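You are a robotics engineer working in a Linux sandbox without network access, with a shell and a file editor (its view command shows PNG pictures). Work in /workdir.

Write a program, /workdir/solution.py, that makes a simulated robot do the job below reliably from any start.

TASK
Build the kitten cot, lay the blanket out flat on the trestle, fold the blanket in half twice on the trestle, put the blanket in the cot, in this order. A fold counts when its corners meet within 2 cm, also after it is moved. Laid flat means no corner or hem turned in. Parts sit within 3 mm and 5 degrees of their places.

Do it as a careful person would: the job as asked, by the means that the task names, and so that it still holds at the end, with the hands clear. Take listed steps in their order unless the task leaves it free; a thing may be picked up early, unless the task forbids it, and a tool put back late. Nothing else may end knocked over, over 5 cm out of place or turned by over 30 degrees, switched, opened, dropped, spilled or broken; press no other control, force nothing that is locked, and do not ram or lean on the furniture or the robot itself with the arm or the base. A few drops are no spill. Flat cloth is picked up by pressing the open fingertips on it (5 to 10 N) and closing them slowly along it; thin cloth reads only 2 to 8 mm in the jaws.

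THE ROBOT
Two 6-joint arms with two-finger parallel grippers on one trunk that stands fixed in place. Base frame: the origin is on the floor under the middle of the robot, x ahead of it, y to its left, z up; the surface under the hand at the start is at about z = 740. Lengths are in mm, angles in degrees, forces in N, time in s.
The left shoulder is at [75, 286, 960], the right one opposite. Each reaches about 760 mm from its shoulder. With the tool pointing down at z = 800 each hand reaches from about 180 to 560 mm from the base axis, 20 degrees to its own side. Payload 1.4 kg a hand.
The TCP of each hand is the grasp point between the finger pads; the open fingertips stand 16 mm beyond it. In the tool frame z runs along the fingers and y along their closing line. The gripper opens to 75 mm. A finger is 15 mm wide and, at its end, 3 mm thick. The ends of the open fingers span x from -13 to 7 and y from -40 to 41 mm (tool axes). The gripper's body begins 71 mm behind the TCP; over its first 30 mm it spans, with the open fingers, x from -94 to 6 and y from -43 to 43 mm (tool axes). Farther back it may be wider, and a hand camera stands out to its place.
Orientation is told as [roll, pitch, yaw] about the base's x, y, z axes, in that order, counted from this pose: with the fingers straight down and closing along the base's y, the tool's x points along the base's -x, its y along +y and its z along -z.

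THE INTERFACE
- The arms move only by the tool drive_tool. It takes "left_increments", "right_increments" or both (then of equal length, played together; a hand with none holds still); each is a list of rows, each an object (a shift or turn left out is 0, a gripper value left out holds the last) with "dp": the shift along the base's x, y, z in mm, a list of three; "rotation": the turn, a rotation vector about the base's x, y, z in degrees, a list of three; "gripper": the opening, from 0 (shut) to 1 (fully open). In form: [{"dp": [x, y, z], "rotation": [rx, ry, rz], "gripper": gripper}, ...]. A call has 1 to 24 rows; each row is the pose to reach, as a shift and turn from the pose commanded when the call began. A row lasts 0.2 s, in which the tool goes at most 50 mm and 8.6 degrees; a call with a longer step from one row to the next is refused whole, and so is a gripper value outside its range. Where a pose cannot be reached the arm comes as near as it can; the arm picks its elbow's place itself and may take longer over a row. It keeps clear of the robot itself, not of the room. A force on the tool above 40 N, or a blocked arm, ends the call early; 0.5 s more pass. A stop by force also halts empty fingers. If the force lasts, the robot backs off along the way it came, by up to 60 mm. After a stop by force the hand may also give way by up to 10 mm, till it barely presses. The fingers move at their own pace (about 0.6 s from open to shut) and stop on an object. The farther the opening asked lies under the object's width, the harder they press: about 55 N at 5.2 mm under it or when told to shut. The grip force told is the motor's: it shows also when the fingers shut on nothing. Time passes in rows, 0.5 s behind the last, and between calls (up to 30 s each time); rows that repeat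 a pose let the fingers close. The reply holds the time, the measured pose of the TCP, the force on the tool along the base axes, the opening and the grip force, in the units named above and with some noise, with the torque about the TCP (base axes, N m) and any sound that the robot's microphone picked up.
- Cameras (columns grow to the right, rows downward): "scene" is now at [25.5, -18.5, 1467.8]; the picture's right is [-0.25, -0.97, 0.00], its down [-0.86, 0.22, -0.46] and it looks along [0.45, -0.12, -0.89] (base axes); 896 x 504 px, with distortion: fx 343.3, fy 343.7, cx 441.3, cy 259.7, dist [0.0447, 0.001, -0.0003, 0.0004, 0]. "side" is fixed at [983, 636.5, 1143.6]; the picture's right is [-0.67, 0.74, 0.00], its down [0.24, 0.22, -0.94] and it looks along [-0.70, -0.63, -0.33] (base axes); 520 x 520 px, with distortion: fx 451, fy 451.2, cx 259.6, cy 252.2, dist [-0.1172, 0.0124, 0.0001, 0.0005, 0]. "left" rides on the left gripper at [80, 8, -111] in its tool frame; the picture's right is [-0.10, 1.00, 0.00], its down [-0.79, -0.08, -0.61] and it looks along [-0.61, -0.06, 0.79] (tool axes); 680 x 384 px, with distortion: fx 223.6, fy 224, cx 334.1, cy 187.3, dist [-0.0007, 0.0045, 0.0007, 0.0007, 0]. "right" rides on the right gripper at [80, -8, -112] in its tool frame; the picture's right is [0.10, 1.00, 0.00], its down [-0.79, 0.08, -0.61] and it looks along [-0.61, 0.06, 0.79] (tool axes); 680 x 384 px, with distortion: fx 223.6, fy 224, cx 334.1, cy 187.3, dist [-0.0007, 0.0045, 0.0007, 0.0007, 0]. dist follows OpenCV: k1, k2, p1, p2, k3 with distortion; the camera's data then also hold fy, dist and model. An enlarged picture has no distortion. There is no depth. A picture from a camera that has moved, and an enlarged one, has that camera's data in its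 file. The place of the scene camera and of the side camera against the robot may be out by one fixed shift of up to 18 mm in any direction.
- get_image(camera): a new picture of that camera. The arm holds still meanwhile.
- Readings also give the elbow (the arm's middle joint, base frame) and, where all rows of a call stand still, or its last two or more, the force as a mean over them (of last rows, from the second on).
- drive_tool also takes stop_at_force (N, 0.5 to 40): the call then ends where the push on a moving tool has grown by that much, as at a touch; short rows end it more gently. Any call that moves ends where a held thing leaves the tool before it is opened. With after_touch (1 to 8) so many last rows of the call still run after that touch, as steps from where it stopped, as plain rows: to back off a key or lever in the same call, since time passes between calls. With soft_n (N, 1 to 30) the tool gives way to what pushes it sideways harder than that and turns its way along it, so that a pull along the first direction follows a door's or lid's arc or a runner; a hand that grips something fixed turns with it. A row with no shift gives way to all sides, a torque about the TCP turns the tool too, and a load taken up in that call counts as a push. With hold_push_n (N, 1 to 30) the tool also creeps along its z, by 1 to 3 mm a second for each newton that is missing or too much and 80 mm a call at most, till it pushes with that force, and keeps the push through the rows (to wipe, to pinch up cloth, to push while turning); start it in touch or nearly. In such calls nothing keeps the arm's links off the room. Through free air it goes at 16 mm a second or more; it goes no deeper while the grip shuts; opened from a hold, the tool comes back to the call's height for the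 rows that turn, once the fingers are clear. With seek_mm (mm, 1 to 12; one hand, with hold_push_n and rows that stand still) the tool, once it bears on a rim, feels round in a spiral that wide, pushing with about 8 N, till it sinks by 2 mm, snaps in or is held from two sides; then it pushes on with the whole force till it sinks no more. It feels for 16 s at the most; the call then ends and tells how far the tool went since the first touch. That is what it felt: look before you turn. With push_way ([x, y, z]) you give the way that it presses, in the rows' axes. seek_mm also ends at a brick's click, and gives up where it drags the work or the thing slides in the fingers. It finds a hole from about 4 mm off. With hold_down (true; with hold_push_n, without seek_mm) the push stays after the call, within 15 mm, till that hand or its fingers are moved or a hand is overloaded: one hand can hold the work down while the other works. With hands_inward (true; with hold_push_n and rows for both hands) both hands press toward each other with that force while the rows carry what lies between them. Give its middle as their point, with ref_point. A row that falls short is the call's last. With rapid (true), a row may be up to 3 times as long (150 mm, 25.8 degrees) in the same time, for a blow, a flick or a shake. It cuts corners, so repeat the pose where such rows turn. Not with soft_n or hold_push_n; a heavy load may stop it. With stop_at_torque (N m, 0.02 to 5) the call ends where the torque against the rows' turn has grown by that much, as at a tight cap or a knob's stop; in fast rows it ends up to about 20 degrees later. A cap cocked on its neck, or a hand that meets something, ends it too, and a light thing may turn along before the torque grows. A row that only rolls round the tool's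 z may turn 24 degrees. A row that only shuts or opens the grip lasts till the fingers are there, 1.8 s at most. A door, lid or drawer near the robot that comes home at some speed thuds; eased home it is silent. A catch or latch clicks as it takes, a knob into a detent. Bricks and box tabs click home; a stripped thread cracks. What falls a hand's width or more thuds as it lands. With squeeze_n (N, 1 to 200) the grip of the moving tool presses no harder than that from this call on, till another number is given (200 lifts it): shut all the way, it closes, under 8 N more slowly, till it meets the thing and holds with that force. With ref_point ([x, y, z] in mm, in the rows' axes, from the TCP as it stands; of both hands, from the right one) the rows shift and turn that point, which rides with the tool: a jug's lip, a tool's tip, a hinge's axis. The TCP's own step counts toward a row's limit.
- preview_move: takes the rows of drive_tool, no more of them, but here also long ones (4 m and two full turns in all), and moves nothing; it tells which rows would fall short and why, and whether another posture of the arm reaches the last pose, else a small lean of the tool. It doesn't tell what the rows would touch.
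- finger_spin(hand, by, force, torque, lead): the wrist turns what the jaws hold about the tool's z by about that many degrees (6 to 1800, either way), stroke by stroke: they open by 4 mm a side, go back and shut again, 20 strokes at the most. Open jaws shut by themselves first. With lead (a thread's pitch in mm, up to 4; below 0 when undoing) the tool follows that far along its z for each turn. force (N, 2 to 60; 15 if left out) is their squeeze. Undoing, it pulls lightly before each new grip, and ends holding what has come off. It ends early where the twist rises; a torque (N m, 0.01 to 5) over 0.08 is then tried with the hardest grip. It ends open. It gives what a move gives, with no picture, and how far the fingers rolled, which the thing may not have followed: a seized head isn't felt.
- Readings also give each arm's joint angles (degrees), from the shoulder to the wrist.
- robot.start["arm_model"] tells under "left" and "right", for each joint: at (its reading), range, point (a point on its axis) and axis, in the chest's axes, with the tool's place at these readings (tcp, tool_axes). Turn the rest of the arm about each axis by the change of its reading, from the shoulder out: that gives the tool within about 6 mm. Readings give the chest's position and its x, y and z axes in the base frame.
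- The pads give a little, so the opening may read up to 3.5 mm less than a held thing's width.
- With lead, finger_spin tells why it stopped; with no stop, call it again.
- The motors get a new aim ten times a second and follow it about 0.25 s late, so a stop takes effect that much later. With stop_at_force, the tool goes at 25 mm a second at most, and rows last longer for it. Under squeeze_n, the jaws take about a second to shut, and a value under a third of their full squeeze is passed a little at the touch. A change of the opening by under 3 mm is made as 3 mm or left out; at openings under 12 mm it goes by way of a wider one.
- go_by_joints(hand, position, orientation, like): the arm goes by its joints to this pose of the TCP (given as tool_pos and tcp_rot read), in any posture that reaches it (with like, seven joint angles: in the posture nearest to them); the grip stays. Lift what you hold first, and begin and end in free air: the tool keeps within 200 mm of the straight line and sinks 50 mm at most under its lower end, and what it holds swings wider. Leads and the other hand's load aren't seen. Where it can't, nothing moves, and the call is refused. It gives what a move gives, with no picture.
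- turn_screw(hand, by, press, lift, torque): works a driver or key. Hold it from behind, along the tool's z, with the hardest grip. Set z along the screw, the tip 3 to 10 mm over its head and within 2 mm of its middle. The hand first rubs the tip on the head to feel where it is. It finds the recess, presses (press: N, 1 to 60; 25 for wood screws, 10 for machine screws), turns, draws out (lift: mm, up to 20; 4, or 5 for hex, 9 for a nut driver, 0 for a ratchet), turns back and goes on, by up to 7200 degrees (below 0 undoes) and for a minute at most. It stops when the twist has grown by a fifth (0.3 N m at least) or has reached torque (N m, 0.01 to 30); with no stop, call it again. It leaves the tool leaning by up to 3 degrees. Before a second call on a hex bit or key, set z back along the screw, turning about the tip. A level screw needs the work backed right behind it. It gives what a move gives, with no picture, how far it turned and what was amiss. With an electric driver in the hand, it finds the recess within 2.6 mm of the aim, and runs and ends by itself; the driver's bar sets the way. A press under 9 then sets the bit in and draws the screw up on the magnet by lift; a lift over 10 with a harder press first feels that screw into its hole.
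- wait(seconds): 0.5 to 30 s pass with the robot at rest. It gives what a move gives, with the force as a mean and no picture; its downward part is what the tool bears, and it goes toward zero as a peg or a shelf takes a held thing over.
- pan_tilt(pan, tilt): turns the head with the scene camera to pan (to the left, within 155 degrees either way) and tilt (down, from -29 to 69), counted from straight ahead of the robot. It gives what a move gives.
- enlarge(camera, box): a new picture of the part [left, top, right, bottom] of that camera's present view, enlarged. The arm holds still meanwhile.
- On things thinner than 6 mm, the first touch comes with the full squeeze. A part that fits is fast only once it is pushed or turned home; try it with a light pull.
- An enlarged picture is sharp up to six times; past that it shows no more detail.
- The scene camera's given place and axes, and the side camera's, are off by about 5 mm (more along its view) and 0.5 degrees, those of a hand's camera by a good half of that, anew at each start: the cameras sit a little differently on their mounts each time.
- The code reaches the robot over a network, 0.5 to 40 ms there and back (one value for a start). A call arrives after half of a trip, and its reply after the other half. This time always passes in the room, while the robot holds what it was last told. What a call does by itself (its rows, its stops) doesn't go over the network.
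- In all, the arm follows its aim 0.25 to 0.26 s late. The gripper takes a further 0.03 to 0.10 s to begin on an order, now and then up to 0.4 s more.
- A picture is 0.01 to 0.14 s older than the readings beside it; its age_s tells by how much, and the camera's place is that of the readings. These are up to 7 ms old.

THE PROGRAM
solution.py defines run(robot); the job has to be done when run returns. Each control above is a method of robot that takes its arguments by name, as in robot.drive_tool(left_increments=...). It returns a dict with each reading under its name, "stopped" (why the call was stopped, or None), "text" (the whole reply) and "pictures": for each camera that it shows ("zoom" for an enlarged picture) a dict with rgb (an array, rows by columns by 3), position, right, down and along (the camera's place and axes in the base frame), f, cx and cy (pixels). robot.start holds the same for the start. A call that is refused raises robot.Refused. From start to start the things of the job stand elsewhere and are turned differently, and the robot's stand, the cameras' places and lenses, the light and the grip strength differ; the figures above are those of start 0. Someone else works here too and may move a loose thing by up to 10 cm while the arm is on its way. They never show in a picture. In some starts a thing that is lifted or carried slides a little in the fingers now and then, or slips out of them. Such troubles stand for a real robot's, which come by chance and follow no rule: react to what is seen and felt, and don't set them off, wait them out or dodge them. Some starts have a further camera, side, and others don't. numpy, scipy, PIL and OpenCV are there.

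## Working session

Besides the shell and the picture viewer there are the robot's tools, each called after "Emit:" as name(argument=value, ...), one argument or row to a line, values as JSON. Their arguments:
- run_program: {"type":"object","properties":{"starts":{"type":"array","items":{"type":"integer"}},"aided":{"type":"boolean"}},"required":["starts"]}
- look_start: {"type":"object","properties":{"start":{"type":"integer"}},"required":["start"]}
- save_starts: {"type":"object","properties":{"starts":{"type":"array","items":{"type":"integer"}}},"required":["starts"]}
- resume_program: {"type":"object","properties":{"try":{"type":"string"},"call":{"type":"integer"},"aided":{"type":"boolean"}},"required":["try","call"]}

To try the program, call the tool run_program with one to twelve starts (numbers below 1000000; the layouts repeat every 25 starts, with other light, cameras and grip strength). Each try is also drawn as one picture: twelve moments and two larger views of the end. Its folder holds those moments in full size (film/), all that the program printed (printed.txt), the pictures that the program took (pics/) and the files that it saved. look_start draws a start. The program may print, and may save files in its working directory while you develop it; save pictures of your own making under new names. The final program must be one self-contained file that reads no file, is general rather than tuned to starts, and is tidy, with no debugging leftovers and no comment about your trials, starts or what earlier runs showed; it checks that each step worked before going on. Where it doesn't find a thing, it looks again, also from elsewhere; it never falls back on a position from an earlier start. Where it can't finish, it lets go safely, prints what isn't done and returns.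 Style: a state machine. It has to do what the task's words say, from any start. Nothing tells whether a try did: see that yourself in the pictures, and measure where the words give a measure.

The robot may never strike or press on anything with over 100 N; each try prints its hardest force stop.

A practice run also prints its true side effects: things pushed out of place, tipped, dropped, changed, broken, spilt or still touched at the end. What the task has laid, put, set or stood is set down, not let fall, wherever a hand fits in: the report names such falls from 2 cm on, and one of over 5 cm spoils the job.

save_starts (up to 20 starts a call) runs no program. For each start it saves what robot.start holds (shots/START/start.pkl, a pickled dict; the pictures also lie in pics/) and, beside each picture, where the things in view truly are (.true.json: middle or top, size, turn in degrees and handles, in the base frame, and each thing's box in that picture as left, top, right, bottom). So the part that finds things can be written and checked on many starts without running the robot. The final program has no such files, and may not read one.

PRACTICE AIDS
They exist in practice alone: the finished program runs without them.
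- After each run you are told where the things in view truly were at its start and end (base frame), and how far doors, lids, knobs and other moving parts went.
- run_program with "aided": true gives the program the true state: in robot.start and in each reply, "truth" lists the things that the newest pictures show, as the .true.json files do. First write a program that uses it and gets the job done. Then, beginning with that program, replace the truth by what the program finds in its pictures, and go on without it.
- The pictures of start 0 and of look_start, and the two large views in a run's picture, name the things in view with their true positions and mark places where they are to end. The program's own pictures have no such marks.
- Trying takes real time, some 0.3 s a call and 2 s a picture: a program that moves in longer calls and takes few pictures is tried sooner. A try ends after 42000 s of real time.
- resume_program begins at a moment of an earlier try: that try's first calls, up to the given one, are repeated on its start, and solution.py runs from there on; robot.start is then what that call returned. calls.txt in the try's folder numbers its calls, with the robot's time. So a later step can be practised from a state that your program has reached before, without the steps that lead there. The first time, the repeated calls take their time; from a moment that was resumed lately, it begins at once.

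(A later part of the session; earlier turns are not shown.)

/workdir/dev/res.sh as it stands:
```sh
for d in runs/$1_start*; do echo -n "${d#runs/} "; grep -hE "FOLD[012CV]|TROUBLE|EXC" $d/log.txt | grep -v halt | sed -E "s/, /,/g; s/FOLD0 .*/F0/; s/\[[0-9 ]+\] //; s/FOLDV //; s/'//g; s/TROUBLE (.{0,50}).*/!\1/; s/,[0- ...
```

```bash
cd /workdir && cat src/j_job.py
```

```text
# ---------------------------------------------------------------- the job

class State(enum.Enum):
    """The steps of the job in their order, each with the number of times that it may be begun."""

    SURVEY = "find the things", 3
    FETCH_BOARD = "take the boards from the rack", 10
    PASS_BOARD = "pass the boards from hand to hand", 16
    INSERT_BOARD = "slide the boards into the cot's posts", 10
    CHECK_BOARD = "check that the boards are seated", 10
    MAKE_ROOM = "make room for the blanket", 14
    SPREAD = "lay the blanket out flat", 40
    FOLD_ONCE = "fold the blanket in half", 24
    FOLD_TWICE = "fold the blanket in half again", 20
    DRAW_COT_NEAR = "draw the cot up to the blanket", 16
    TUCK_IN = "put the blanket in the cot", 10
    CHECK_BED = "check that the blanket lies folded in the cot", 14
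    TIDY_UP = "slide the cot and the rack back", 4
    INSPECT = "check how the blanket lies", 150
    WITHDRAW = "take the hands clear", 3
    DONE = "", 0

    def __init__(self, task, attempts):
        self.task, self.attempts = task, attempts


FOLDED = 205, 265
# How a step needs the blanket to lie: its size, and how far the sides and the corners may be from that.
NEEDS = {State.FOLD_ONCE: ((392, 515), 14, 13), State.FOLD_TWICE: ((200, 525), 30, 30),
         State.DRAW_COT_NEAR: (FOLDED, 40, 35), State.TUCK_IN: (FOLDED, 40, 35)}


class Job:
    """The state machine: each state has a method that does its step, checks it and names the next state."""

    def __init__(self, robot):
        self.rig = Rig(robot)
        self.scene = Scene(self.rig)
        self.builder, self.cloth = Builder(self.rig, self.scene), Cloth(self.rig, self.scene)
        self.spreader, self.folder = Spreader(self.cloth), Folder(self.cloth)
        self.begun, self.setbacks = dict.fromkeys(State, 0), dict.fromkeys(State, 0)
        self.homes = self.outline = self.due = None
        self.roomy = self.folded = False

    def run(self, state=State.SURVEY):
        while self.begun[state] < state.attempts:
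            self.begun[state] += 1
            trace("STATE", state.name, job=(self, state))
            try:
                following = getattr(self, state.name.lower())()
                self.setbacks[state], state = 0, following
            except Exception as trouble:
                print("Could not %s: %s." % (state.task, trouble))
                trace("", why(trouble), quiet=True)
                self.setbacks[state] += 1
                state = self.recover(state)
        if state is not State.DONE:
            self.give_up(state)

    def recover(self, state):
        """Gets the hands into a safe state after a setback, and names the state to go on from."""
        if state in (State.FETCH_BOARD, State.PASS_BOARD, State.INSERT_BOARD):
            self.builder.back_off()
            return State.PASS_BOARD if self.builder.holder else State.CHECK_BOARD if self.builder.placed else State.FETCH_BOARD
        if state in (State.MAKE_ROOM, State.DRAW_COT_NEAR, State.TIDY_UP):
            self.builder.back_off()
        if state in (State.SPREAD, State.FOLD_ONCE, State.FOLD_TWICE, State.TUCK_IN):
            self.cloth.put_down()
            return State.INSPECT
        return state

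    def give_up(self, state):
            if self.builder.holder:
                self.builder.put_back(self.board())
            self.scene.rest(which=2)
        steps = list(State)
        print("Not done: %s." % "; ".join(step.task for step in steps[steps.index(state):-1]))

    def board(self):
        return next(name for name in BOARDS if name not in self.scene.seated)

    def survey(self):
        self.scene.survey()
        self.homes = {name: getattr(self.scene, name) for name in ("cot", "rack", "leaflet")}
        return State.FETCH_BOARD

    def fetch_board(self):
        scene, name = self.scene, self.board()
        if self.setbacks[State.FETCH_BOARD]:
            scene.rest(which=2)
            scene.find_cot()
            self.rig.look()
            scene.seek_rack([other for other in BOARDS if other not in scene.seated])
        self.builder.bring_within_reach(name)
        self.builder.fetch(name)
        return State.PASS_BOARD

    def pass_board(self):
        if self.builder.can_insert(self.board()):
            return State.INSERT_BOARD
        self.builder.pass_on(self.board())
        return State.PASS_BOARD

    def insert_board(self):
        self.builder.insert(self.board())
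        return State.CHECK_BOARD

    def check_board(self):
        self.builder.check_seat(self.board())
        return State.FETCH_BOARD if len(self.scene.seated) < len(BOARDS) else State.MAKE_ROOM

    def make_room(self):
        """Slides the rack, the leaflet and the cot aside as far as the flat blanket needs it."""
        scene, cloth = self.scene, self.cloth
        aside = shift(-100 * scene.table[:3, 1]) @ self.homes["cot"]
        scene.find_cot()
        if scene.heap and scene.room(scene.heap[0][:3, 3], rack=None, leaflet=None) < 0:
            scene.heap = None
        cloth.choose_spot(cot=aside, rack=None, leaflet=nudge(self.homes["leaflet"], scene.table)[1])
        spot = Boxes([(cloth.spot, np.r_[HEM - 500 * EZ, HEM + 500 * EZ])])

        def crowded(cot):
            return max(min(45, spot.distance(apply(aside, COT_RIM)).min()) - spot.distance(apply(cot, COT_RIM)).min(), 0)

        if spot.distance(apply(scene.rack, RACK)).min() < 70 and self.setbacks[State.MAKE_ROOM] < 2:
            scene.find_empty_rack()
            places = np.concatenate([frame(turn(EZ, yaw) @ scene.rack[:3, :3], scene.places(15, 40)) for yaw in range(-30, 31, 15)])
            points = apply(places, RACK)
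            costs = (np.maximum(120 - spot.distance(points).min(1), 0) + astray(places, scene.rack, RACK) / 4
                     + 1e3 * ~(scene.on_table(points, 10) & (scene.room(points, rack=None) > 40) & (points[..., 0] > 230)).all(1))
            self.builder.slide_rack(places[np.argsort(costs)[:200]])
        if spot.distance(apply(scene.leaflet, FOOT_LINE)).min() < 40 and astray(scene.leaflet, self.homes["leaflet"], FOOT_LINE) < 10:
            self.builder.nudge_leaflet()
        for allowed in (8, 12, 20):
            if crowded(scene.cot) > allowed and self.setbacks[State.MAKE_ROOM] < 3:
                self.builder.drag_cot(lambda cot: crowded(cot) / 5 + astray(cot, self.homes["cot"]) / 60, 4000, 160)
        cloth.choose_spot()
        self.roomy, self.due = True, State.FOLD_ONCE
        return State.INSPECT

    def inspect(self):
        """Goes on to the step that is due if the blanket lies as that step needs it, or else lays it out anew."""
        self.outline, state = self.cloth.look(), self.due
        if state in NEEDS and self.setbacks[state] < 2 + (state is State.TUCK_IN) and self.scene.room(self.outline.points.mean(0)) > 60:
            size, *allowed = NEEDS[state]
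            if np.less(misfit(self.outline, self.cloth.way(), size), allowed).all():
                return state
        self.setbacks.update(dict.fromkeys(NEEDS, 0))
        return State.SPREAD if self.roomy else State.MAKE_ROOM

    def shape(self):
        return self.outline, rectangle(self.outline, self.cloth.way())

    def spread(self):
        afresh, self.folded, self.due = self.folded or self.setbacks[State.SPREAD] % 3 == 2, False, State.FOLD_ONCE
        self.spreader.spread(self.outline, afresh)
        return State.INSPECT

    def fold_once(self):
        self.folder.fold_once(*self.shape())
        self.folded, self.due = True, State.FOLD_TWICE
        return State.INSPECT

    def fold_twice(self):
        self.folder.fold_twice(*self.shape())
        self.due = State.DRAW_COT_NEAR
        return State.INSPECT

    def draw_cot_near(self):
        """Slides the folded blanket to where its corners can be scooped up, and the cot to where both hands reach into it."""
        scene, transfer, self.roomy = self.scene, Transfer(*self.shape()), False
        if transfer.overreach()[0] > 15:
            self.folder.draw_near(transfer)
            return State.INSPECT
        scene.find_cot()
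        places = np.concatenate([frame(turn(EZ, yaw) @ self.homes["cot"][:3, :3], scene.places(10, 150)) for yaw in range(-14, 8, 7)])
        places = places[np.abs(norm(places[:, :3, 3] - self.outline.points.mean(0)) - 330) < 60]
        places = places[self.builder.free_for_cot(places, 30)]
        self.builder.steer_cot(min(places, key=lambda cot: transfer.strain(cot) + astray(cot, scene.cot) / 100), 22)
        self.due = State.TUCK_IN
        return State.INSPECT

    def tuck_in(self):
        self.builder.spared = self.folder.tuck_in(Transfer(*self.shape()))
        return State.CHECK_BED

    def check_bed(self):
        """Checks that the blanket lies within the rails and is about as large as it was on the trestle."""
        outline = self.cloth.look(apply(self.scene.cot, COT_RIM))
        self.scene.find_cot()
        rim = apply(inverse(self.scene.cot), outline.picture.raised(outline.points, TABLE_Z + COT_FLOOR + 20))
        trace("bed", rim.min(0), rim.max(0), enclosed(rim) / np.prod(FOLDED))
        if (np.abs(rim[:, :2]) < (150, 175)).all() and 0.75 < enclosed(rim) / np.prod(FOLDED) < 1.1:
            return State.TIDY_UP
        return State.INSPECT

    def tidy_up(self):
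        scene, homes = self.scene, self.homes
        scene.heap = None
        scene.find_cot()
        self.builder.steer_cot(homes["cot"], 25)
        for allowed in (20, 30):
            if astray(scene.rack, homes["rack"], RACK) > allowed:
                scene.find_empty_rack()
                self.builder.slide_rack([homes["rack"]])
        return State.WITHDRAW

    def withdraw(self):
        self.scene.rest(which=2)
        return State.DONE


def run(robot):
    Job(robot).run()
```

```bash
cd /workdir && cat src/h_cloth.py
```

```text
# ---------------------------------------------------------------- handling the blanket

LONG, SHORT = 520.0, 380.0
DIAGONAL = np.hypot(LONG, SHORT)
HEM = np.r_[block((-SHORT / 2, SHORT / 2), np.linspace(-LONG / 2, LONG / 2, 19), [0]),
            block(np.linspace(-SHORT / 2, SHORT / 2, 14), (-LONG / 2, -LONG / 3, LONG / 3, LONG / 2), [0])]
P = dict(swing=120, touch=1.0, mu=0.2, follow=1.1, scoop=61, rise=15, step=7, floor=10, press=8, tension=12)


def trailing(length, laid, friction=0.3):
    """How far beyond a cloth's free end, and how high, it is held so that a part of it lies taut."""
    pull, hanging = friction * laid + 1e-3, length - laid
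    return laid + pull * np.arcsinh(hanging / pull), np.hypot(hanging, pull) - pull


class Nip:
    """Where the fingers are to meet on the cloth, and from how far before and beyond that point along a heading.

    The finger beyond stands higher by a step, on the layers that the finger before is to scoop off the trestle.
    """

    THINNEST = 0.8
    slide, flips, follow = np.zeros(3), (0, 1), 1.1

    def __init__(self, point, closing, before, beyond=0.0, care=(1, 0.7, 4), step=0.0, level=TABLE_Z):
        self.point, self.closing, self.care, self.step = at_height(point, level), closing, care, step
        self.opening, self.back, self.up = before + beyond, (before - beyond) / 2, 2 + 0.8 * step * before / (before + beyond)

    def facing(self, way):
        """Counts the closing line from that end which is nearer to a heading, so that the cloth isn't twisted."""
        if abs(wrap(self.closing - way)) > 90:
            self.closing, self.back, self.step = self.closing + 180, -self.back, -self.step
        return self

    def nod(self, opening):
        return np.degrees(np.arcsin(self.step / max(opening, abs(self.step) + P["floor"])))

    def stations(self):
        """Above the cloth, open on it, and shut."""
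        first, last = self.nod(self.opening), self.nod(0)
        return [Station(self.point + 85 * EZ, self.closing, first, (0.4, 0.2, 0.4), FREE, self.opening, 6, self.back, drop=60),
                Station(self.point + self.up * EZ, self.closing, first, self.care, pinching(first), self.opening, 4, self.back, 0),
                Station(self.point + self.up * EZ, self.closing, last, self.care, pinching(last), 20, 2, self.back / 2, 0, flips=self.flips)]

    def shutting(self, start, end, share):
        """The hand's pose, between the open and the shut one, when the jaws have gone a share of their way."""
        first, now, last = (self.nod(opening * self.opening) for opening in (1, 1 - share, 0))
        pose, follow = (blend(start, end, (now - first) / (last - first)), (self.follow, self.follow, 0.5)) if self.step else (start, 0.5)
        return shift(tip(start) + (self.point - tip(start)) * follow * share - tip(pose)) @ pose


def chord(rim, inward, depth):
    """The middle and the length of the line across an outline's corner, so deep inside it."""
    along, across, _ = (rim @ turn(EZ, inward)).T
    across = across[along < along.min() + depth]
    return turn(EZ, inward) @ (along.min() + depth, across.min() + np.ptp(across) / 2, TABLE_Z), np.ptp(across)


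class Squeeze(Nip):
    """The fingertips stand on the trestle on either side of a corner, and gather all its layers as they follow it inward."""

    THINNEST = 4.5

    def __init__(self, rim, inward):
        depth = max(depth for depth in range(16, 37, 2) if depth == 16 or chord(rim, inward, depth)[1] < 70)
        super().__init__(chord(rim, inward, depth)[0], inward + 90, 37.5, 37.5, (2, 0.5, 12))
        self.slide = (50 - depth) * toward(inward)

    def shutting(self, start, end, share):
        return shift(share * self.slide) @ start


def corner_nip(point, inward, depth=44, **options):
    return Nip(point + depth * toward(inward), inward, depth + 14, **options)


def approaches(nips, later):
    return {hand: nip.stations() + (later[hand] if later else []) for hand, nip in nips.items()}


class Cloth:
    """Pinches, carries and lays the blanket."""

    def __init__(self, rig, scene):
        self.rig, self.scene = rig, scene
        self.flips, self.spot, self.run_up, self.pinning = {}, None, 0.0, False

    def at(self, away, left, up=0.0):
        return apply(self.spot, (away, left, up))

    def local(self, points):
        return apply(inverse(self.spot), points)

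    def way(self, degrees=0.0):
        return heading(self.spot[:3, 0]) + degrees

    def choose_spot(self, **moved):
        """Picks the place for the flat blanket: clear of the edges and of the things, in sight and near."""
        scene, eye = self.scene, self.rig.view.eye
        spots = scene.table @ np.concatenate([frame(turn(EZ, yaw), block(np.arange(-190, -60, 6), np.arange(-130, 260, 10), [0]))
                                              for yaw in range(-12, 13, 3)])
        points = apply(spots, HEM)
        edges = (scene.table_size / 2 + 5 - np.abs(apply(inverse(scene.table), points)[..., :2])).min(-1)
        over_beam = eye + (points - eye) * (eye[2] - 899) / (eye[2] - TABLE_Z)
        rooms = np.min([edges, scene.body.distance(over_beam - 30 * EZ) - 5, scene.room(points, **dict(moved, cot=None, rack=None)),
                        scene.room(points, **dict(moved, leaflet=None)) - 12], -1)
        scores = -(np.maximum(32 - rooms, 0) ** 2).sum(0) / 20 - 0.15 * norm(spots[:, :2, 3] - (250, -20))
        self.spot = spots[np.argmax(scores)]
        self.run_up = max(far for far in range(0, 61, 5)
                          if not far or scene.room(apply(self.spot, HEM[HEM[:, 0] > 150] + far * EX), **moved).min() > 3)
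        trace("spot", self.spot[:3, 3], self.way(), rooms[:, np.argmax(scores)], self.run_up)

    def look(self, region=None):
        if region is None:
            region = apply(self.spot, HEM * (1.1, 1.1, 1))
        self.scene.expect_blanket(region)
        self.scene.step_aside([hand for hand in HANDS if hand not in self.flips], region)
        outline = self.scene.find_blanket()
        trace("blanket", outline.area / LONG / SHORT, outline=outline)
        return outline

    def plan(self, stations, flips=None):
        cost, paths, flips = plan_paths(self.rig, stations, self.scene.boxes("table", "blanket"), flips,
                                        any(hand not in stations for hand in self.flips))
        if not np.isfinite(cost):
            raise Trouble("the blanket is out of reach")
        for hand in paths:
            if OTHER[hand] not in {**paths, **self.flips} and not self.pinning:
                self.scene.make_way(hand, paths[hand])
        return paths, flips

    def effort(self, nips, later=None):
        return plan_paths(self.rig, approaches(nips, later), self.scene.boxes("table", "blanket"), None,
                          any(hand not in nips for hand in self.flips))[0]

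    @contextlib.contextmanager
    def pinned(self, hand, point, way):
        """Holds the cloth down at a point meanwhile, with the shut fingers of a hand that leans toward a heading."""
        rig, offsets = self.rig, [(0, 0, 80), (0, 0, 45), (0, 0, 12), (60, 0, 100)] @ turn(EZ, way).T
        above, near, down, clear = self.plan({hand: [Station(point + offset, way, -36, (1, 1, 2), margin=2, give=0) for offset in offsets]})[0][hand]
        rig.travel({hand: above}, self.scene.boxes(), {hand: 0}, more=True)
        rig.move({hand: near})
        free = rig.sag([hand])
        rig.move({hand: down}, bias=free, pace=0.4, more=True)
        rig.stay([hand], bias={hand: free[hand] + rig.lean(hand, -7 * EZ)}, rows=2, more=True)
        self.pinning = True
        try:
            yield
        finally:
            self.pinning = False
        rig.move({hand: [shift(30 * EZ) @ rig.pose(hand), clear]}, bias=free)

    def take(self, nips, later=None):
        if not self.pinch(nips, later):
            raise Trouble("the fingers got no good hold of the blanket")

    def pinch(self, nips, later=None):
        """Presses the open fingertips on the cloth, closes them slowly and lifts; later are stations to go on to."""
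        rig = self.rig
        paths, flips = self.plan(approaches(nips, later))
        downs = {hand: path[1] for hand, path in paths.items()}
        rig.travel({hand: path[0] for hand, path in paths.items()}, self.scene.boxes(),
                   {hand: nip.opening for hand, nip in nips.items()}, more=True)
        rig.move({hand: shift(22 * EZ) @ pose for hand, pose in downs.items()})
        rig.move(downs, bias=rig.sag(nips), more=True)
        free = {hand: rig.bias[hand] for hand in nips}

        def pressing():
            return {hand: free[hand] + rig.lean(hand, -P["press"] * EZ) for hand in nips}

        rig.stay(nips, bias=pressing(), rows=2)
        trace("pressed", [(tip(rig.pose(h)) - tip(rig.goal[h]), rig.goal[h][:3, 2]) for h in nips], peek=(self, nips))
        with contextlib.suppress(Stopped):
            for shares in itertools.pairwise(np.linspace(0, 1, 5)):
                rig.move({hand: nip.shutting(*paths[hand][1:3], shares[1]) for hand, nip in nips.items()},
                         {hand: nip.opening * np.subtract(1, shares) for hand, nip in nips.items()},
                         bias=pressing(), rows=2, more=shares[1] < 1)
                trace("closing", peek=(self, nips), quiet=not PEEK)
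        with contextlib.suppress(Stopped):
            if any(rig.opening[hand] for hand in nips):
                rig.stay(nips, dict.fromkeys(nips, 0))
        with contextlib.suppress(Stopped):
            rig.move({hand: shift(45 * EZ) @ rig.goal[hand] for hand in nips}, bias=free, pace=0.5)
        trace("pinched", [(h[0], rig.gap(h), (tip(rig.pose(h)) - nips[h].point).astype(int)) for h in nips], grips=(rig, nips))
        self.flips.update({hand: flips[hand] for hand in nips if 0.8 < rig.gap(hand) < 35 and not rig.opening[hand]})
        return all(hand in self.flips and rig.gap(hand) > nip.THINNEST for hand, nip in nips.items())

    def carry(self, stations, **options):
        self.rig.move(self.plan(stations, self.flips)[0], **options)
        if not options.get("more") and any(self.rig.gap(hand) < 0.8 for hand in stations):
            raise Trouble("the blanket slipped out")

    def line(self, course, **options):
        """Stations for both hands from rows of (away, span, up)."""
        return {hand: [Station(self.at(away, SIDE[hand] * span / 2, up), self.way(), **options)
                       for away, span, up in course] for hand in HANDS}

    def span(self):
        return norm(tip(self.rig.pose("left")) - tip(self.rig.pose("right")))

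    def stretch(self):
        """Lifts the blanket and parts the hands until it is taut between them; gives their distance."""
        rig = self.rig
        self.carry(self.line([(20, 300, 220), (0, max(self.span(), 350), 425)][int(self.span() > 300):]), pace=0.6)
        while True:
            across = tip(rig.goal["left"]) - tip(rig.goal["right"])
            if norm(across) > min(self.span() + 22, DIAGONAL):
                trace("taut", norm(across), self.span())
                return self.span()
            rig.move({hand: shift(20 * SIDE[hand] * unit(across)) @ rig.goal[hand] for hand in HANDS})

    def lay(self, hem, span, hanging):
        """Sets the hanging cloth's end down so far away, and draws the hands back and down to the near side of its place.

        The end keeps its curl and would turn under, so it is first trailed over the trestle to bend it outward.
        """
        rig, near = self.rig, max(14 - SHORT / 2, 73 - self.scene.body.distance(self.at(0, 0, 120)))
        trail = [trailing(hanging, share * hanging, P["mu"]) for share in (0.01, 0.1, 0.3, 0.45, 0.6, 0.75)]
        course = [(hem - 60 - P["swing"], hanging + 45), (hem - 60, hanging + 45), (hem - 110, hanging), (hem - 110 - trail[2][0], trail[2][1])]
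        course += [(hem - 110, hanging + 15), (hem, hanging + 20)] + [(hem - back, up) for back, up in trail if hem - back > near]
        course += [(max(hem - hanging - 60, near), 10)] * int(hem - near > hanging - 30)
        paths = self.plan({hand: [Station(self.at(away, side * span / 2, up), self.way(-30 * side * (up < 100)), 15 * (up < 100),
                                          (0.3, 0.3, 0.3), opening=20, margin=12 if up > 100 else 4)
                                  for away, up in course] for hand, side in SIDE.items()}, self.flips)[0]
        rig.move({hand: path[0] for hand, path in paths.items()}, pace=0.4)
        rig.stay(paths, bias=rig.sag(paths, 0.7), rows=2, more=True)
        if P["swing"]:
            swing = list(zip((0.1, 0.35, 0.65, 0.9, 1, 0.95, 0.8), np.minimum(200 * (P["touch"] - 0.2 * np.arange(1, 8)) - 50, 0)))
            rig.move({hand: [shift(up * EZ) @ blend(*path[:2], share) for share, up in swing] for hand, path in paths.items()}, timed=True, more=True)
        rig.move({hand: path[3 if P["swing"] else 2:4] for hand, path in paths.items()}, pace=0.7, rapid=True)
        rig.move({hand: path[4:6] for hand, path in paths.items()}, pace=0.4)
        rig.move({hand: path[6:] for hand, path in paths.items()}, pace=0.5)
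        trace("laid", [tip(self.rig.pose(h)).astype(int) for h in HANDS], hem, [self.local(tip(p[5])).astype(int) for p in paths.values()])

    def lower(self, paths, yielding):
        """Follows both hands' paths in stages; yielding tells by what share each gives way to the taut hem between them."""
        rig, eased = self.rig, np.zeros(3)
        for part in (slice(0, 1), slice(1, 3), slice(3, None), slice(-1, None)):
            across = tip(rig.goal["left"]) - tip(rig.goal["right"])
            eased += max(norm(across) - self.span() - 5, 0) * unit(across)
            rig.move({hand: shift(-SIDE[hand] * yielding[hand] * eased) @ path[part] for hand, path in paths.items()}, pace=0.35)
        trace("eased", eased)
        rig.settle(HANDS, 4, 1)

    def let_go(self, strokes):
        """Opens hands and smooths the cloth out with them, each by a stroke."""
        rig, stations = self.rig, {}
        flips = {hand: self.flips[hand] for hand in strokes}
        for hand, stroke in strokes.items():
            closing, point = heading(rig.goal[hand][:3, 1]) + 180 * flips[hand], tip(rig.goal[hand])
            stations[hand] = [Station(point + share * stroke + up * EZ, closing, care=(0.4, 0.15, 0.15), opening=30, margin=2)
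                              for share, up in ((1, 0), (1, 45), (0.6, 110))]
        paths = self.plan(stations, flips)[0]
        with contextlib.suppress(Stopped):
            rig.move({hand: shift(unit(stroke)) @ rig.goal[hand] for hand, stroke in strokes.items()}, dict.fromkeys(strokes, 13), rows=2)
        rig.move({hand: shift(9 * unit(stroke)) @ rig.goal[hand] for hand, stroke in strokes.items()},
                 dict.fromkeys(strokes, (13, 30, 30)), rows=4, more=True)
        self.flips = {hand: flip for hand, flip in self.flips.items() if hand not in strokes}
        rig.move(paths, pace=0.5)

    def put_down(self):
        """Lowers what the hands still hold of the blanket onto the trestle, and takes them off it."""
        rig = self.rig
        self.flips = {hand: flip for hand, flip in self.flips.items() if 0.8 < rig.gap(hand) < 20}
        with contextlib.suppress(Trouble):
            if self.flips:
                height = max(tip(rig.goal[hand])[2] for hand in self.flips) - TABLE_Z
                if height > 70:
                    stations = self.line([(20, 260, max(height, 150)), (-90, 260, 60)])
                    self.carry({hand: stations[hand] for hand in self.flips}, pace=0.5, more=True)
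                rig.move({hand: shift(np.clip(17 - height, -28, 0) * EZ) @ rig.goal[hand] for hand in self.flips}, pace=0.3, more=True)
                self.let_go({hand: 15 * toward(heading(tip(rig.goal[hand]) - self.scene.heap[0][:3, 3])) for hand in self.flips})
        self.flips = {}
        for hand in HANDS:
            with contextlib.suppress(Trouble):
                rig.stay([hand], {hand: 40}, rows=3, more=True)
                rig.move({hand: shift(max(TABLE_Z + 90 - tip(rig.goal[hand])[2], 0) * EZ) @ rig.goal[hand]}, bias=unbiased([hand]))

    def nips(self, tips):
        return {hand: corner_nip(t.point, t.inward).facing(self.way()) for hand, t in tips.items()}

    def within_reach(self, choices):
        """The first of some choices of tips, by hand, that can be pinched; None if none can."""
        return next((tips for tips in choices if self.scene.room([t.point for t in tips.values()]).min() > 0
                     and self.effort(self.nips(tips)) < 25), None)

    def grab(self, tips, stirred=False):
        """Pinches up a tip of the outline with each hand named; where the cloth was stirred it looks for that tip anew."""
        for attempt in range(3):
            if attempt or stirred:
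                seen = self.look().tips()
                tips = {hand: min(seen, key=lambda t: norm(t.point - old.point) - 40 * t.score)
                        for hand, old in tips.items() if hand not in self.flips}
            if self.pinch(self.nips(tips), None if self.flips else self.line([(100, LONG, 400)])):
                return
        raise Trouble("the fingers got no hold of the blanket")


class Spreader:
    """Lays the blanket out flat."""

    def __init__(self, cloth):
        self.cloth, self.rig, self.scene = cloth, cloth.rig, cloth.scene
        self.rng = np.random.default_rng(0)

    def trail(self, hand, length):
        """Hangs the blanket from one hand and draws it aside, so that a corner that hangs so low lies in the open."""
        cloth, side = self.cloth, SIDE[hand]
        points = [at_height((tip(self.rig.goal[hand]) + cloth.at(-50, -150 * side)) / 2, TABLE_Z + 300)]
        points += [cloth.at(away, side * (aside * length - 145), up * length) for away, aside, up in
                   ((-80, 0, 0.83), (-80, 0, 1.06), (-70, 0.01, 1), (0, 0.41, 0.6), (30, 0.69, 0.59))]
        path = cloth.plan({hand: [Station(point, cloth.way(), care=(0.1, 0.15, 0.15)) for point in points]}, cloth.flips)[0][hand]
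        self.rig.move({hand: path[:3]}, pace=0.6)
        self.rig.move({hand: path[3:]}, pace=0.4)

    def take_top_layer(self, outline, way):
        """Pinches the blanket inside its outline, far out toward a heading, also in the cot; gives the hand that holds it."""
        cloth, scene, rim = self.cloth, self.scene, outline.points[:, :2].astype(np.float32)
        points = np.array([point for point in self.rng.uniform(outline.points.min(0), outline.points.max(0), (3000, 3))
                           if cv2.pointPolygonTest(rim, point[:2], True) > 28])
        points = points[np.argsort(-points @ toward(way))]
        on_table, in_cot = (outline.picture.raised(points, TABLE_Z + floor + 20) - 15 * EZ for floor in (0, COT_FLOOR))
        points = np.r_[on_table[scene.room(on_table) > 30], in_cot[scene.room(in_cot) < -45]]
        for point in points[(np.linspace(0, 0.95, 12) ** 3 * len(points)).astype(int)]:
            hand = min(HANDS, key=lambda hand: norm(point - ARM_BASE[hand]))
            nips = {hand: Nip(point, way, 22, 22, care=(0.2, 0.7, 4), level=point[2]).facing(cloth.way())}
            if cloth.effort(nips) < 15 and cloth.pinch(nips):
                return hand
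        raise Trouble("the fingers got no hold of the blanket")

    def take_by_the_tail(self, outline, inside):
        """Takes the blanket up with one hand, and its lowest corner with the other, which it names."""
        cloth = self.cloth
        tips = sorted(outline.tips(), key=lambda t: -norm(t.point - outline.points.mean(0)) - 200 * (t.score > 0.6)
                      - 3 * min(t.point[0] - 225, 0))
        first = not inside and cloth.within_reach({hand: t} for t in tips for hand in HANDS[::1 if cloth.local(t.point)[1] > 100 else -1])
        if first:
            cloth.grab(first)
        hand = min(first) if first else self.take_top_layer(outline, cloth.way(-45))
        for length in (630, 420):
            self.trail(hand, length)
            with contextlib.suppress(Unseen):
                tips = sorted(cloth.look().tips(), key=lambda t: -t.point @ toward(cloth.way(-100 * SIDE[hand])) - 80 * t.score)
                tail = cloth.within_reach({OTHER[hand]: t} for t in tips[:3])
                if tail:
                    cloth.grab(tail)
                    return OTHER[hand]
        raise Trouble("no corner of the blanket is within reach")

    def long_edges(self, tips, score=0.15):
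        """The pairs of tips, by hand, that look like the ends of a long edge, the best first."""
        pairs = [(a, b) for a, b in itertools.permutations(tips, 2) if min(a.score, b.score) >= score
                 and LONG - 70 < norm(a.point - b.point) < LONG + 25 and (a.point - b.point) @ self.cloth.spot[:3, 1] > 400]
        pairs.sort(key=lambda pair: max(LONG - 15 - norm(pair[0].point - pair[1].point), 0) / 20
                   - sum(t.score + self.cloth.local(t.point)[0] / 400 for t in pair))
        return [dict(zip(HANDS, pair)) for pair in pairs]

    def trade(self, outline, tips, newer, doubt):
        """Gives up a hold for the free corner from which a long hem runs to the other hand; names the hand that does so.

        doubt tells how much it counts against a trade that it gives up the newer hold, for the cloth twists about the older one.
        """
        cloth, holds = self.cloth, {hand: tip(self.rig.pose(hand)) for hand in HANDS}
        high = holds[newer][2] > TABLE_Z + 60

        def merit(hand, corner):
            hold = holds[OTHER[hand]]
            return (4 * max(outline.hem(corner.point, hold), high) + 1.5 * min(corner.score / 0.4, 1) - 4 * (corner.score < 0.04)
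                    - np.interp(norm(corner.point - hold), (380, 450, 520, 600), (1, 0, 0, 1)) * (1.2 if high else 4.5) - doubt * (hand == newer))

        choices = sorted(itertools.product(HANDS, tips), key=lambda choice: -merit(*choice))
        choice = cloth.within_reach({hand: corner} for hand, corner in choices[:4])
        if not choice:
            raise Trouble("no corner of the blanket is within reach")
        hand, = choice
        trace("trade", hand, choice[hand].point, choice[hand].score, merit(hand, choice[hand]))
        cloth.let_go({hand: 15 * toward(cloth.way(135 * SIDE[hand]))})
        cloth.grab(choice, high)
        return hand

    def lay_out(self, newer):
        """Lays the blanket down from both hands until they hold a long edge and it lies taut before them."""
        cloth, traders = self.cloth, [None, newer]
        for _ in range(7):
            span = cloth.stretch()
            hanging = np.interp(span, (400, 425, 520, 620), (500, 345, 391, 320))
            beyond = cloth.run_up if 425 < span < 520 else min(450 - cloth.spot[0, 3], cloth.run_up, 50)
            cloth.lay(SHORT / 2 + beyond, min(span + P["tension"], LONG + 20), hanging)
            outline, near = cloth.look(), cloth.local(tip(self.rig.goal["left"]))[0]
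            if span > 425 and outline.area > 0.54 * LONG * SHORT:
                return cloth.let_go({hand: 15 * toward(cloth.way(135 * SIDE[hand])) for hand in HANDS})
            traders.append(self.trade(outline, [t for t in outline.tips() if cloth.local(t.point)[0] > near + 110], traders[-1],
                                      6 if traders[-1] == traders[-2] else 0.1 if span > 590 else 2))
        raise Trouble("no long edge of the blanket was found")

    def spread(self, outline, afresh):
        """One round of laying the blanket out; afresh, it trusts no tip of the outline to be a single corner."""
        edge = not afresh and self.cloth.within_reach(self.long_edges(outline.tips(), 0.15 * (outline.area < 0.72 * LONG * SHORT))[:5])
        if edge:
            self.cloth.grab(edge)
        self.lay_out("left" if edge else self.take_by_the_tail(outline, afresh))
```

```bash
cd /workdir && bash dev/res.sh 125 2>&1 | head -90; python3 dev/lays.py 125 | tail -40
```

```text
125_start0 {swing: 0} F0 F1 A [22,-10] B [10,3] {deep: 43} !a pose was out of reach [(fold_twice,169),(fold_tw {swing: 140} F0 F1 A [12,-2] B [2,3] {deep: 37} !a pose was out of reach [(fold_twice,169),(fold_tw {swing: 140} 
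125_start10 {swing: 140} F0 F1 A [21,5] B [10,8] {deep: 37} F2 [8,7] [5,1] [2,-10] max 17 {left: edge,rslant: 20} FCOT [16,0] [17,-15] [4,-15] max 22 {swing: 140} F0 F1 A [16,-2] B [7,3] {deep: 43} F2 [8,5] [5,18] [-13,7] max 21 {left: edge,rslant: 20} FCOT [10,2] [12,9] [-15,5] max 27 
125_start104 {swing: 0} F0 F1 A [5,-1] B [-3,10] {deep: 37} F2 [0,18] [14,14] [-8,15] max 22 {left: corner,rslant: 20} FCOT [11,2] [20,-4] [0,5] max 21 {swing: 0} 
125_start117 {swing: 140} !no corner of the blanket is within reach [(spread, {swing: 0} F0 F1 A [9,-7] B [1,-8] {deep: 43} F2 [0,-7] [15,2] [-5,4] max 20 {left: corner,rslant: 20} FCOT [3,-15] [19,-13] [0,3] max 25 {swing: 140} F0 F1 A [43,-82] B [8,-41] {deep: 37} F2 [0,22] [-88,-150] [-13,20] max 193 {left: corner,rslant: 20} FCOT [182,93] [125,-114] [172,82] max 214 
125_start120 {swing: 140} F0 F1 A [18,-5] B [7,4] {deep: 43} F2 [4,6] [2,24] [-17,12] max 24 {left: edge,rslant: 45} FCOT [72,150] [72,161] [57,161] max 176 {swing: 140} F0 F1 A [14,-3] B [4,-1] {deep: 37} F2 [4,-2] [35,3] [5,9] max 35 {left: edge,rslant: 45} FCOT [3,-4] [32,-23] [7,8] max 40 {swing: 140} 
125_start122 {swing: 140} F0 F1 A [11,0] B [0,8] {deep: 43} F2 [2,13] [11,14] [-5,17] max 18 {left: corner,rslant: 45} FCOT [204,118] [211,114] [191,124] max 239 {swing: 0} 
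125_start15 {swing: 0} F0 F1 A [7,-7] B [1,3] {deep: 37} F2 [0,3] [13,5] [-10,-1] max 23 {left: corner,rslant: 20} FCOT [2,-2] [13,-3] [0,2] max 13 {swing: 0} 
125_start16 {swing: 140} F0 F1 A [11,-2] B [7,-1] {deep: 43} F2 [5,-1] [6,13] [-9,5] max 17 {left: corner,rslant: 20} FCOT [9,-11] [11,4] [-5,4] max 20 {swing: 140} F0 F1 A [20,-12] B [4,-2] {deep: 43} F2 [3,-1] [10,11] [-12,8] max 22 {left: corner,rslant: 20} FCOT [0,-8] [3,3] [-12,6] max 18 {swing: 140} 
125_start18 {swing: 0} F0 F1 A [18,-4] B [7,0] {deep: 43} F2 [6,5] [4,20] [-7,14] max 20 {left: corner,rslant: 45} FCOT [9,-15] [8,-7] [-4,-1] max 19 {swing: 0} F0 F1 A [19,7] B [8,6] {deep: 43} F2 [6,7] [8,15] [-6,6] max 17 {left: edge,rslant: 45} FCOT [8,4] [9,9] [-2,1] max 13 
125_start19 {swing: 140} F0 F1 A [17,9] B [-2,15] {deep: 37} F2 [4,17] [5,21] [-11,13] max 21 {left: corner,rslant: 45} FCOT [210,116] [212,116] [192,116] max 242 {swing: 140} F0 F1 A [17,5] B [2,8] {deep: 43} F2 [2,8] [18,6] [-1,6] max 19 {left: edge,rslant: 45} FCOT [2,8] [15,4] [-7,5] max 22 {swing: 140} 
125_start21 {swing: 0} F0 F1 A [9,-4] B [1,13] {deep: 43} F2 [0,13] [25,12] [1,12] max 27 {left: edge,rslant: 20} FCOT [10,2] [29,2] [2,16] max 29 {swing: 140} F0 F1 A [7,-5] B [1,2] {deep: 37} F2 [0,1] [7,7] [-15,3] max 22 {left: edge,rslant: 45} FCOT [5,-9] [7,-1] [-18,3] max 26 {swing: 140} 
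125_start24 {swing: 140} !the blanket is out of reach [(spread,160),(spread, {swing: 0} F0 !stopped in row 7 (left hand): the held thing left  {swing: 0} F0 F1 A [42,-19] B [9,4] {deep: 43} F2 [7,3] [-99,-104] [-4,-4] max 150 !the cot does not go where it is to be [(draw_cot_n {left: corner,rslant: 45} !the blanket is out of reach [(tuck_in,188),(tuck_i {left: corner,rslant: 20} !the blanket is out of reach [(tuck_in,188),(tuck_i {left: corner,rslant: 20} !the blanket is out of reach [(tuck_in,188),(tuck_i {swing: 140} !no corner of the blanket is within reach [(spread, {swing: 140} 
448 18 hem 225 plan [224, 376] got [[161, 391], [163, 393]] far [201 150] near [-185 -236] ('369', '394') --
455 18 hem 225 plan [225, 380] got [[18, 405], [25, 402]] far [191 157] near [-185 -196] ('381', '387') --
461 18 hem 225 plan [225, 382] got [[23, 404], [25, 404]] far [204 107] near [-186 -190] ('391', '358') --
468 24 hem 200 plan [200, 386] got [[-1, 410], [2, 403]] far [183 170] near [-199 -221] ('389', '386') OK
471 10 hem 205 plan [205, 387] got [[4, 406], [4, 405]] far [153 136] near [-180 -186] ('373', '365') --
471 24 hem 200 plan [200, 387] got [[1, 409], [2, 406]] far [193 193] near [-189 -197] ('394', '391') OK
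473 0 hem 210 plan [210, 388] got [[8, 410], [11, 410]] far [189 175] near [-199 -214] ('391', '395') OK
473 21 hem 250 plan [249, 388] got [[185, 405], [186, 403]] far [202 175] near [-189 -213] ('395', '393') OK
475 18 hem 225 plan [224, 389] got [[25, 408], [25, 411]] far [187 187] near [-197 -205] ('394', '388') OK
477 15 hem 250 plan [250, 390] got [[47, 412], [48, 408]] far [143 131] near [-180 -187] ('355', '354') --
477 15 hem 250 plan [250, 390] got [[44, 415], [47, 410]] far [207 190] near [-182 -189] ('397', '384') OK
477 21 hem 250 plan [249, 390] got [[46, 409], [46, 409]] far [200 160] near [-195 -223] ('390', '395') OK
478 10 hem 205 plan [205, 390] got [[141, 409], [144, 407]] far [207 183] near [-186 -200] ('388', '399') OK
478 117 hem 210 plan [210, 391] got [[9, 412], [11, 413]] far [203 197] near [-180 -187] ('392', '389') OK
478 120 hem 230 plan [230, 390] got [[166, 411], [167, 411]] far [204 188] near [-190 -199] ('398', '394') OK
479 18 hem 225 plan [224, 391] got [[25, 413], [23, 410]] far [193 160] near [-183 -199] ('380', '381') OK
480 16 hem 235 plan [235, 392] got [[174, 408], [170, 407]] far [209 207] near [-178 -179] ('397', '388') OK
481 10 hem 205 plan [204, 392] got [[143, 409], [144, 411]] far [148 142] near [-127 -131] ('331', '315') --
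481 10 hem 205 plan [205, 392] got [[2, 410], [4, 410]] far [167 165] near [-137 -146] ('345', '346') --
481 24 hem 200 plan [200, 392] got [[135, 413], [139, 408]] far [200 160] near [-128 -148] ('365', '337') --
482 16 hem 235 plan [235, 392] got [[31, 412], [32, 412]] far [190 189] near [-203 -207] ('397', '396') OK
485 15 hem 250 plan [250, 394] got [[45, 416], [48, 415]] far [153 107] near [-128 -134] ('327', '313') --
486 0 hem 210 plan [209, 394] got [[147, 412], [147, 414]] far [173 171] near [-125 -146] ('346', '346') --
486 120 hem 230 plan [229, 394] got [[166, 411], [168, 408]] far [152 112] near [-144 -146] ('316', '336') --
496 0 hem 210 plan [210, 399] got [[8, 421], [9, 421]] far [176 164] near [-216 -226] ('393', '393') OK
```

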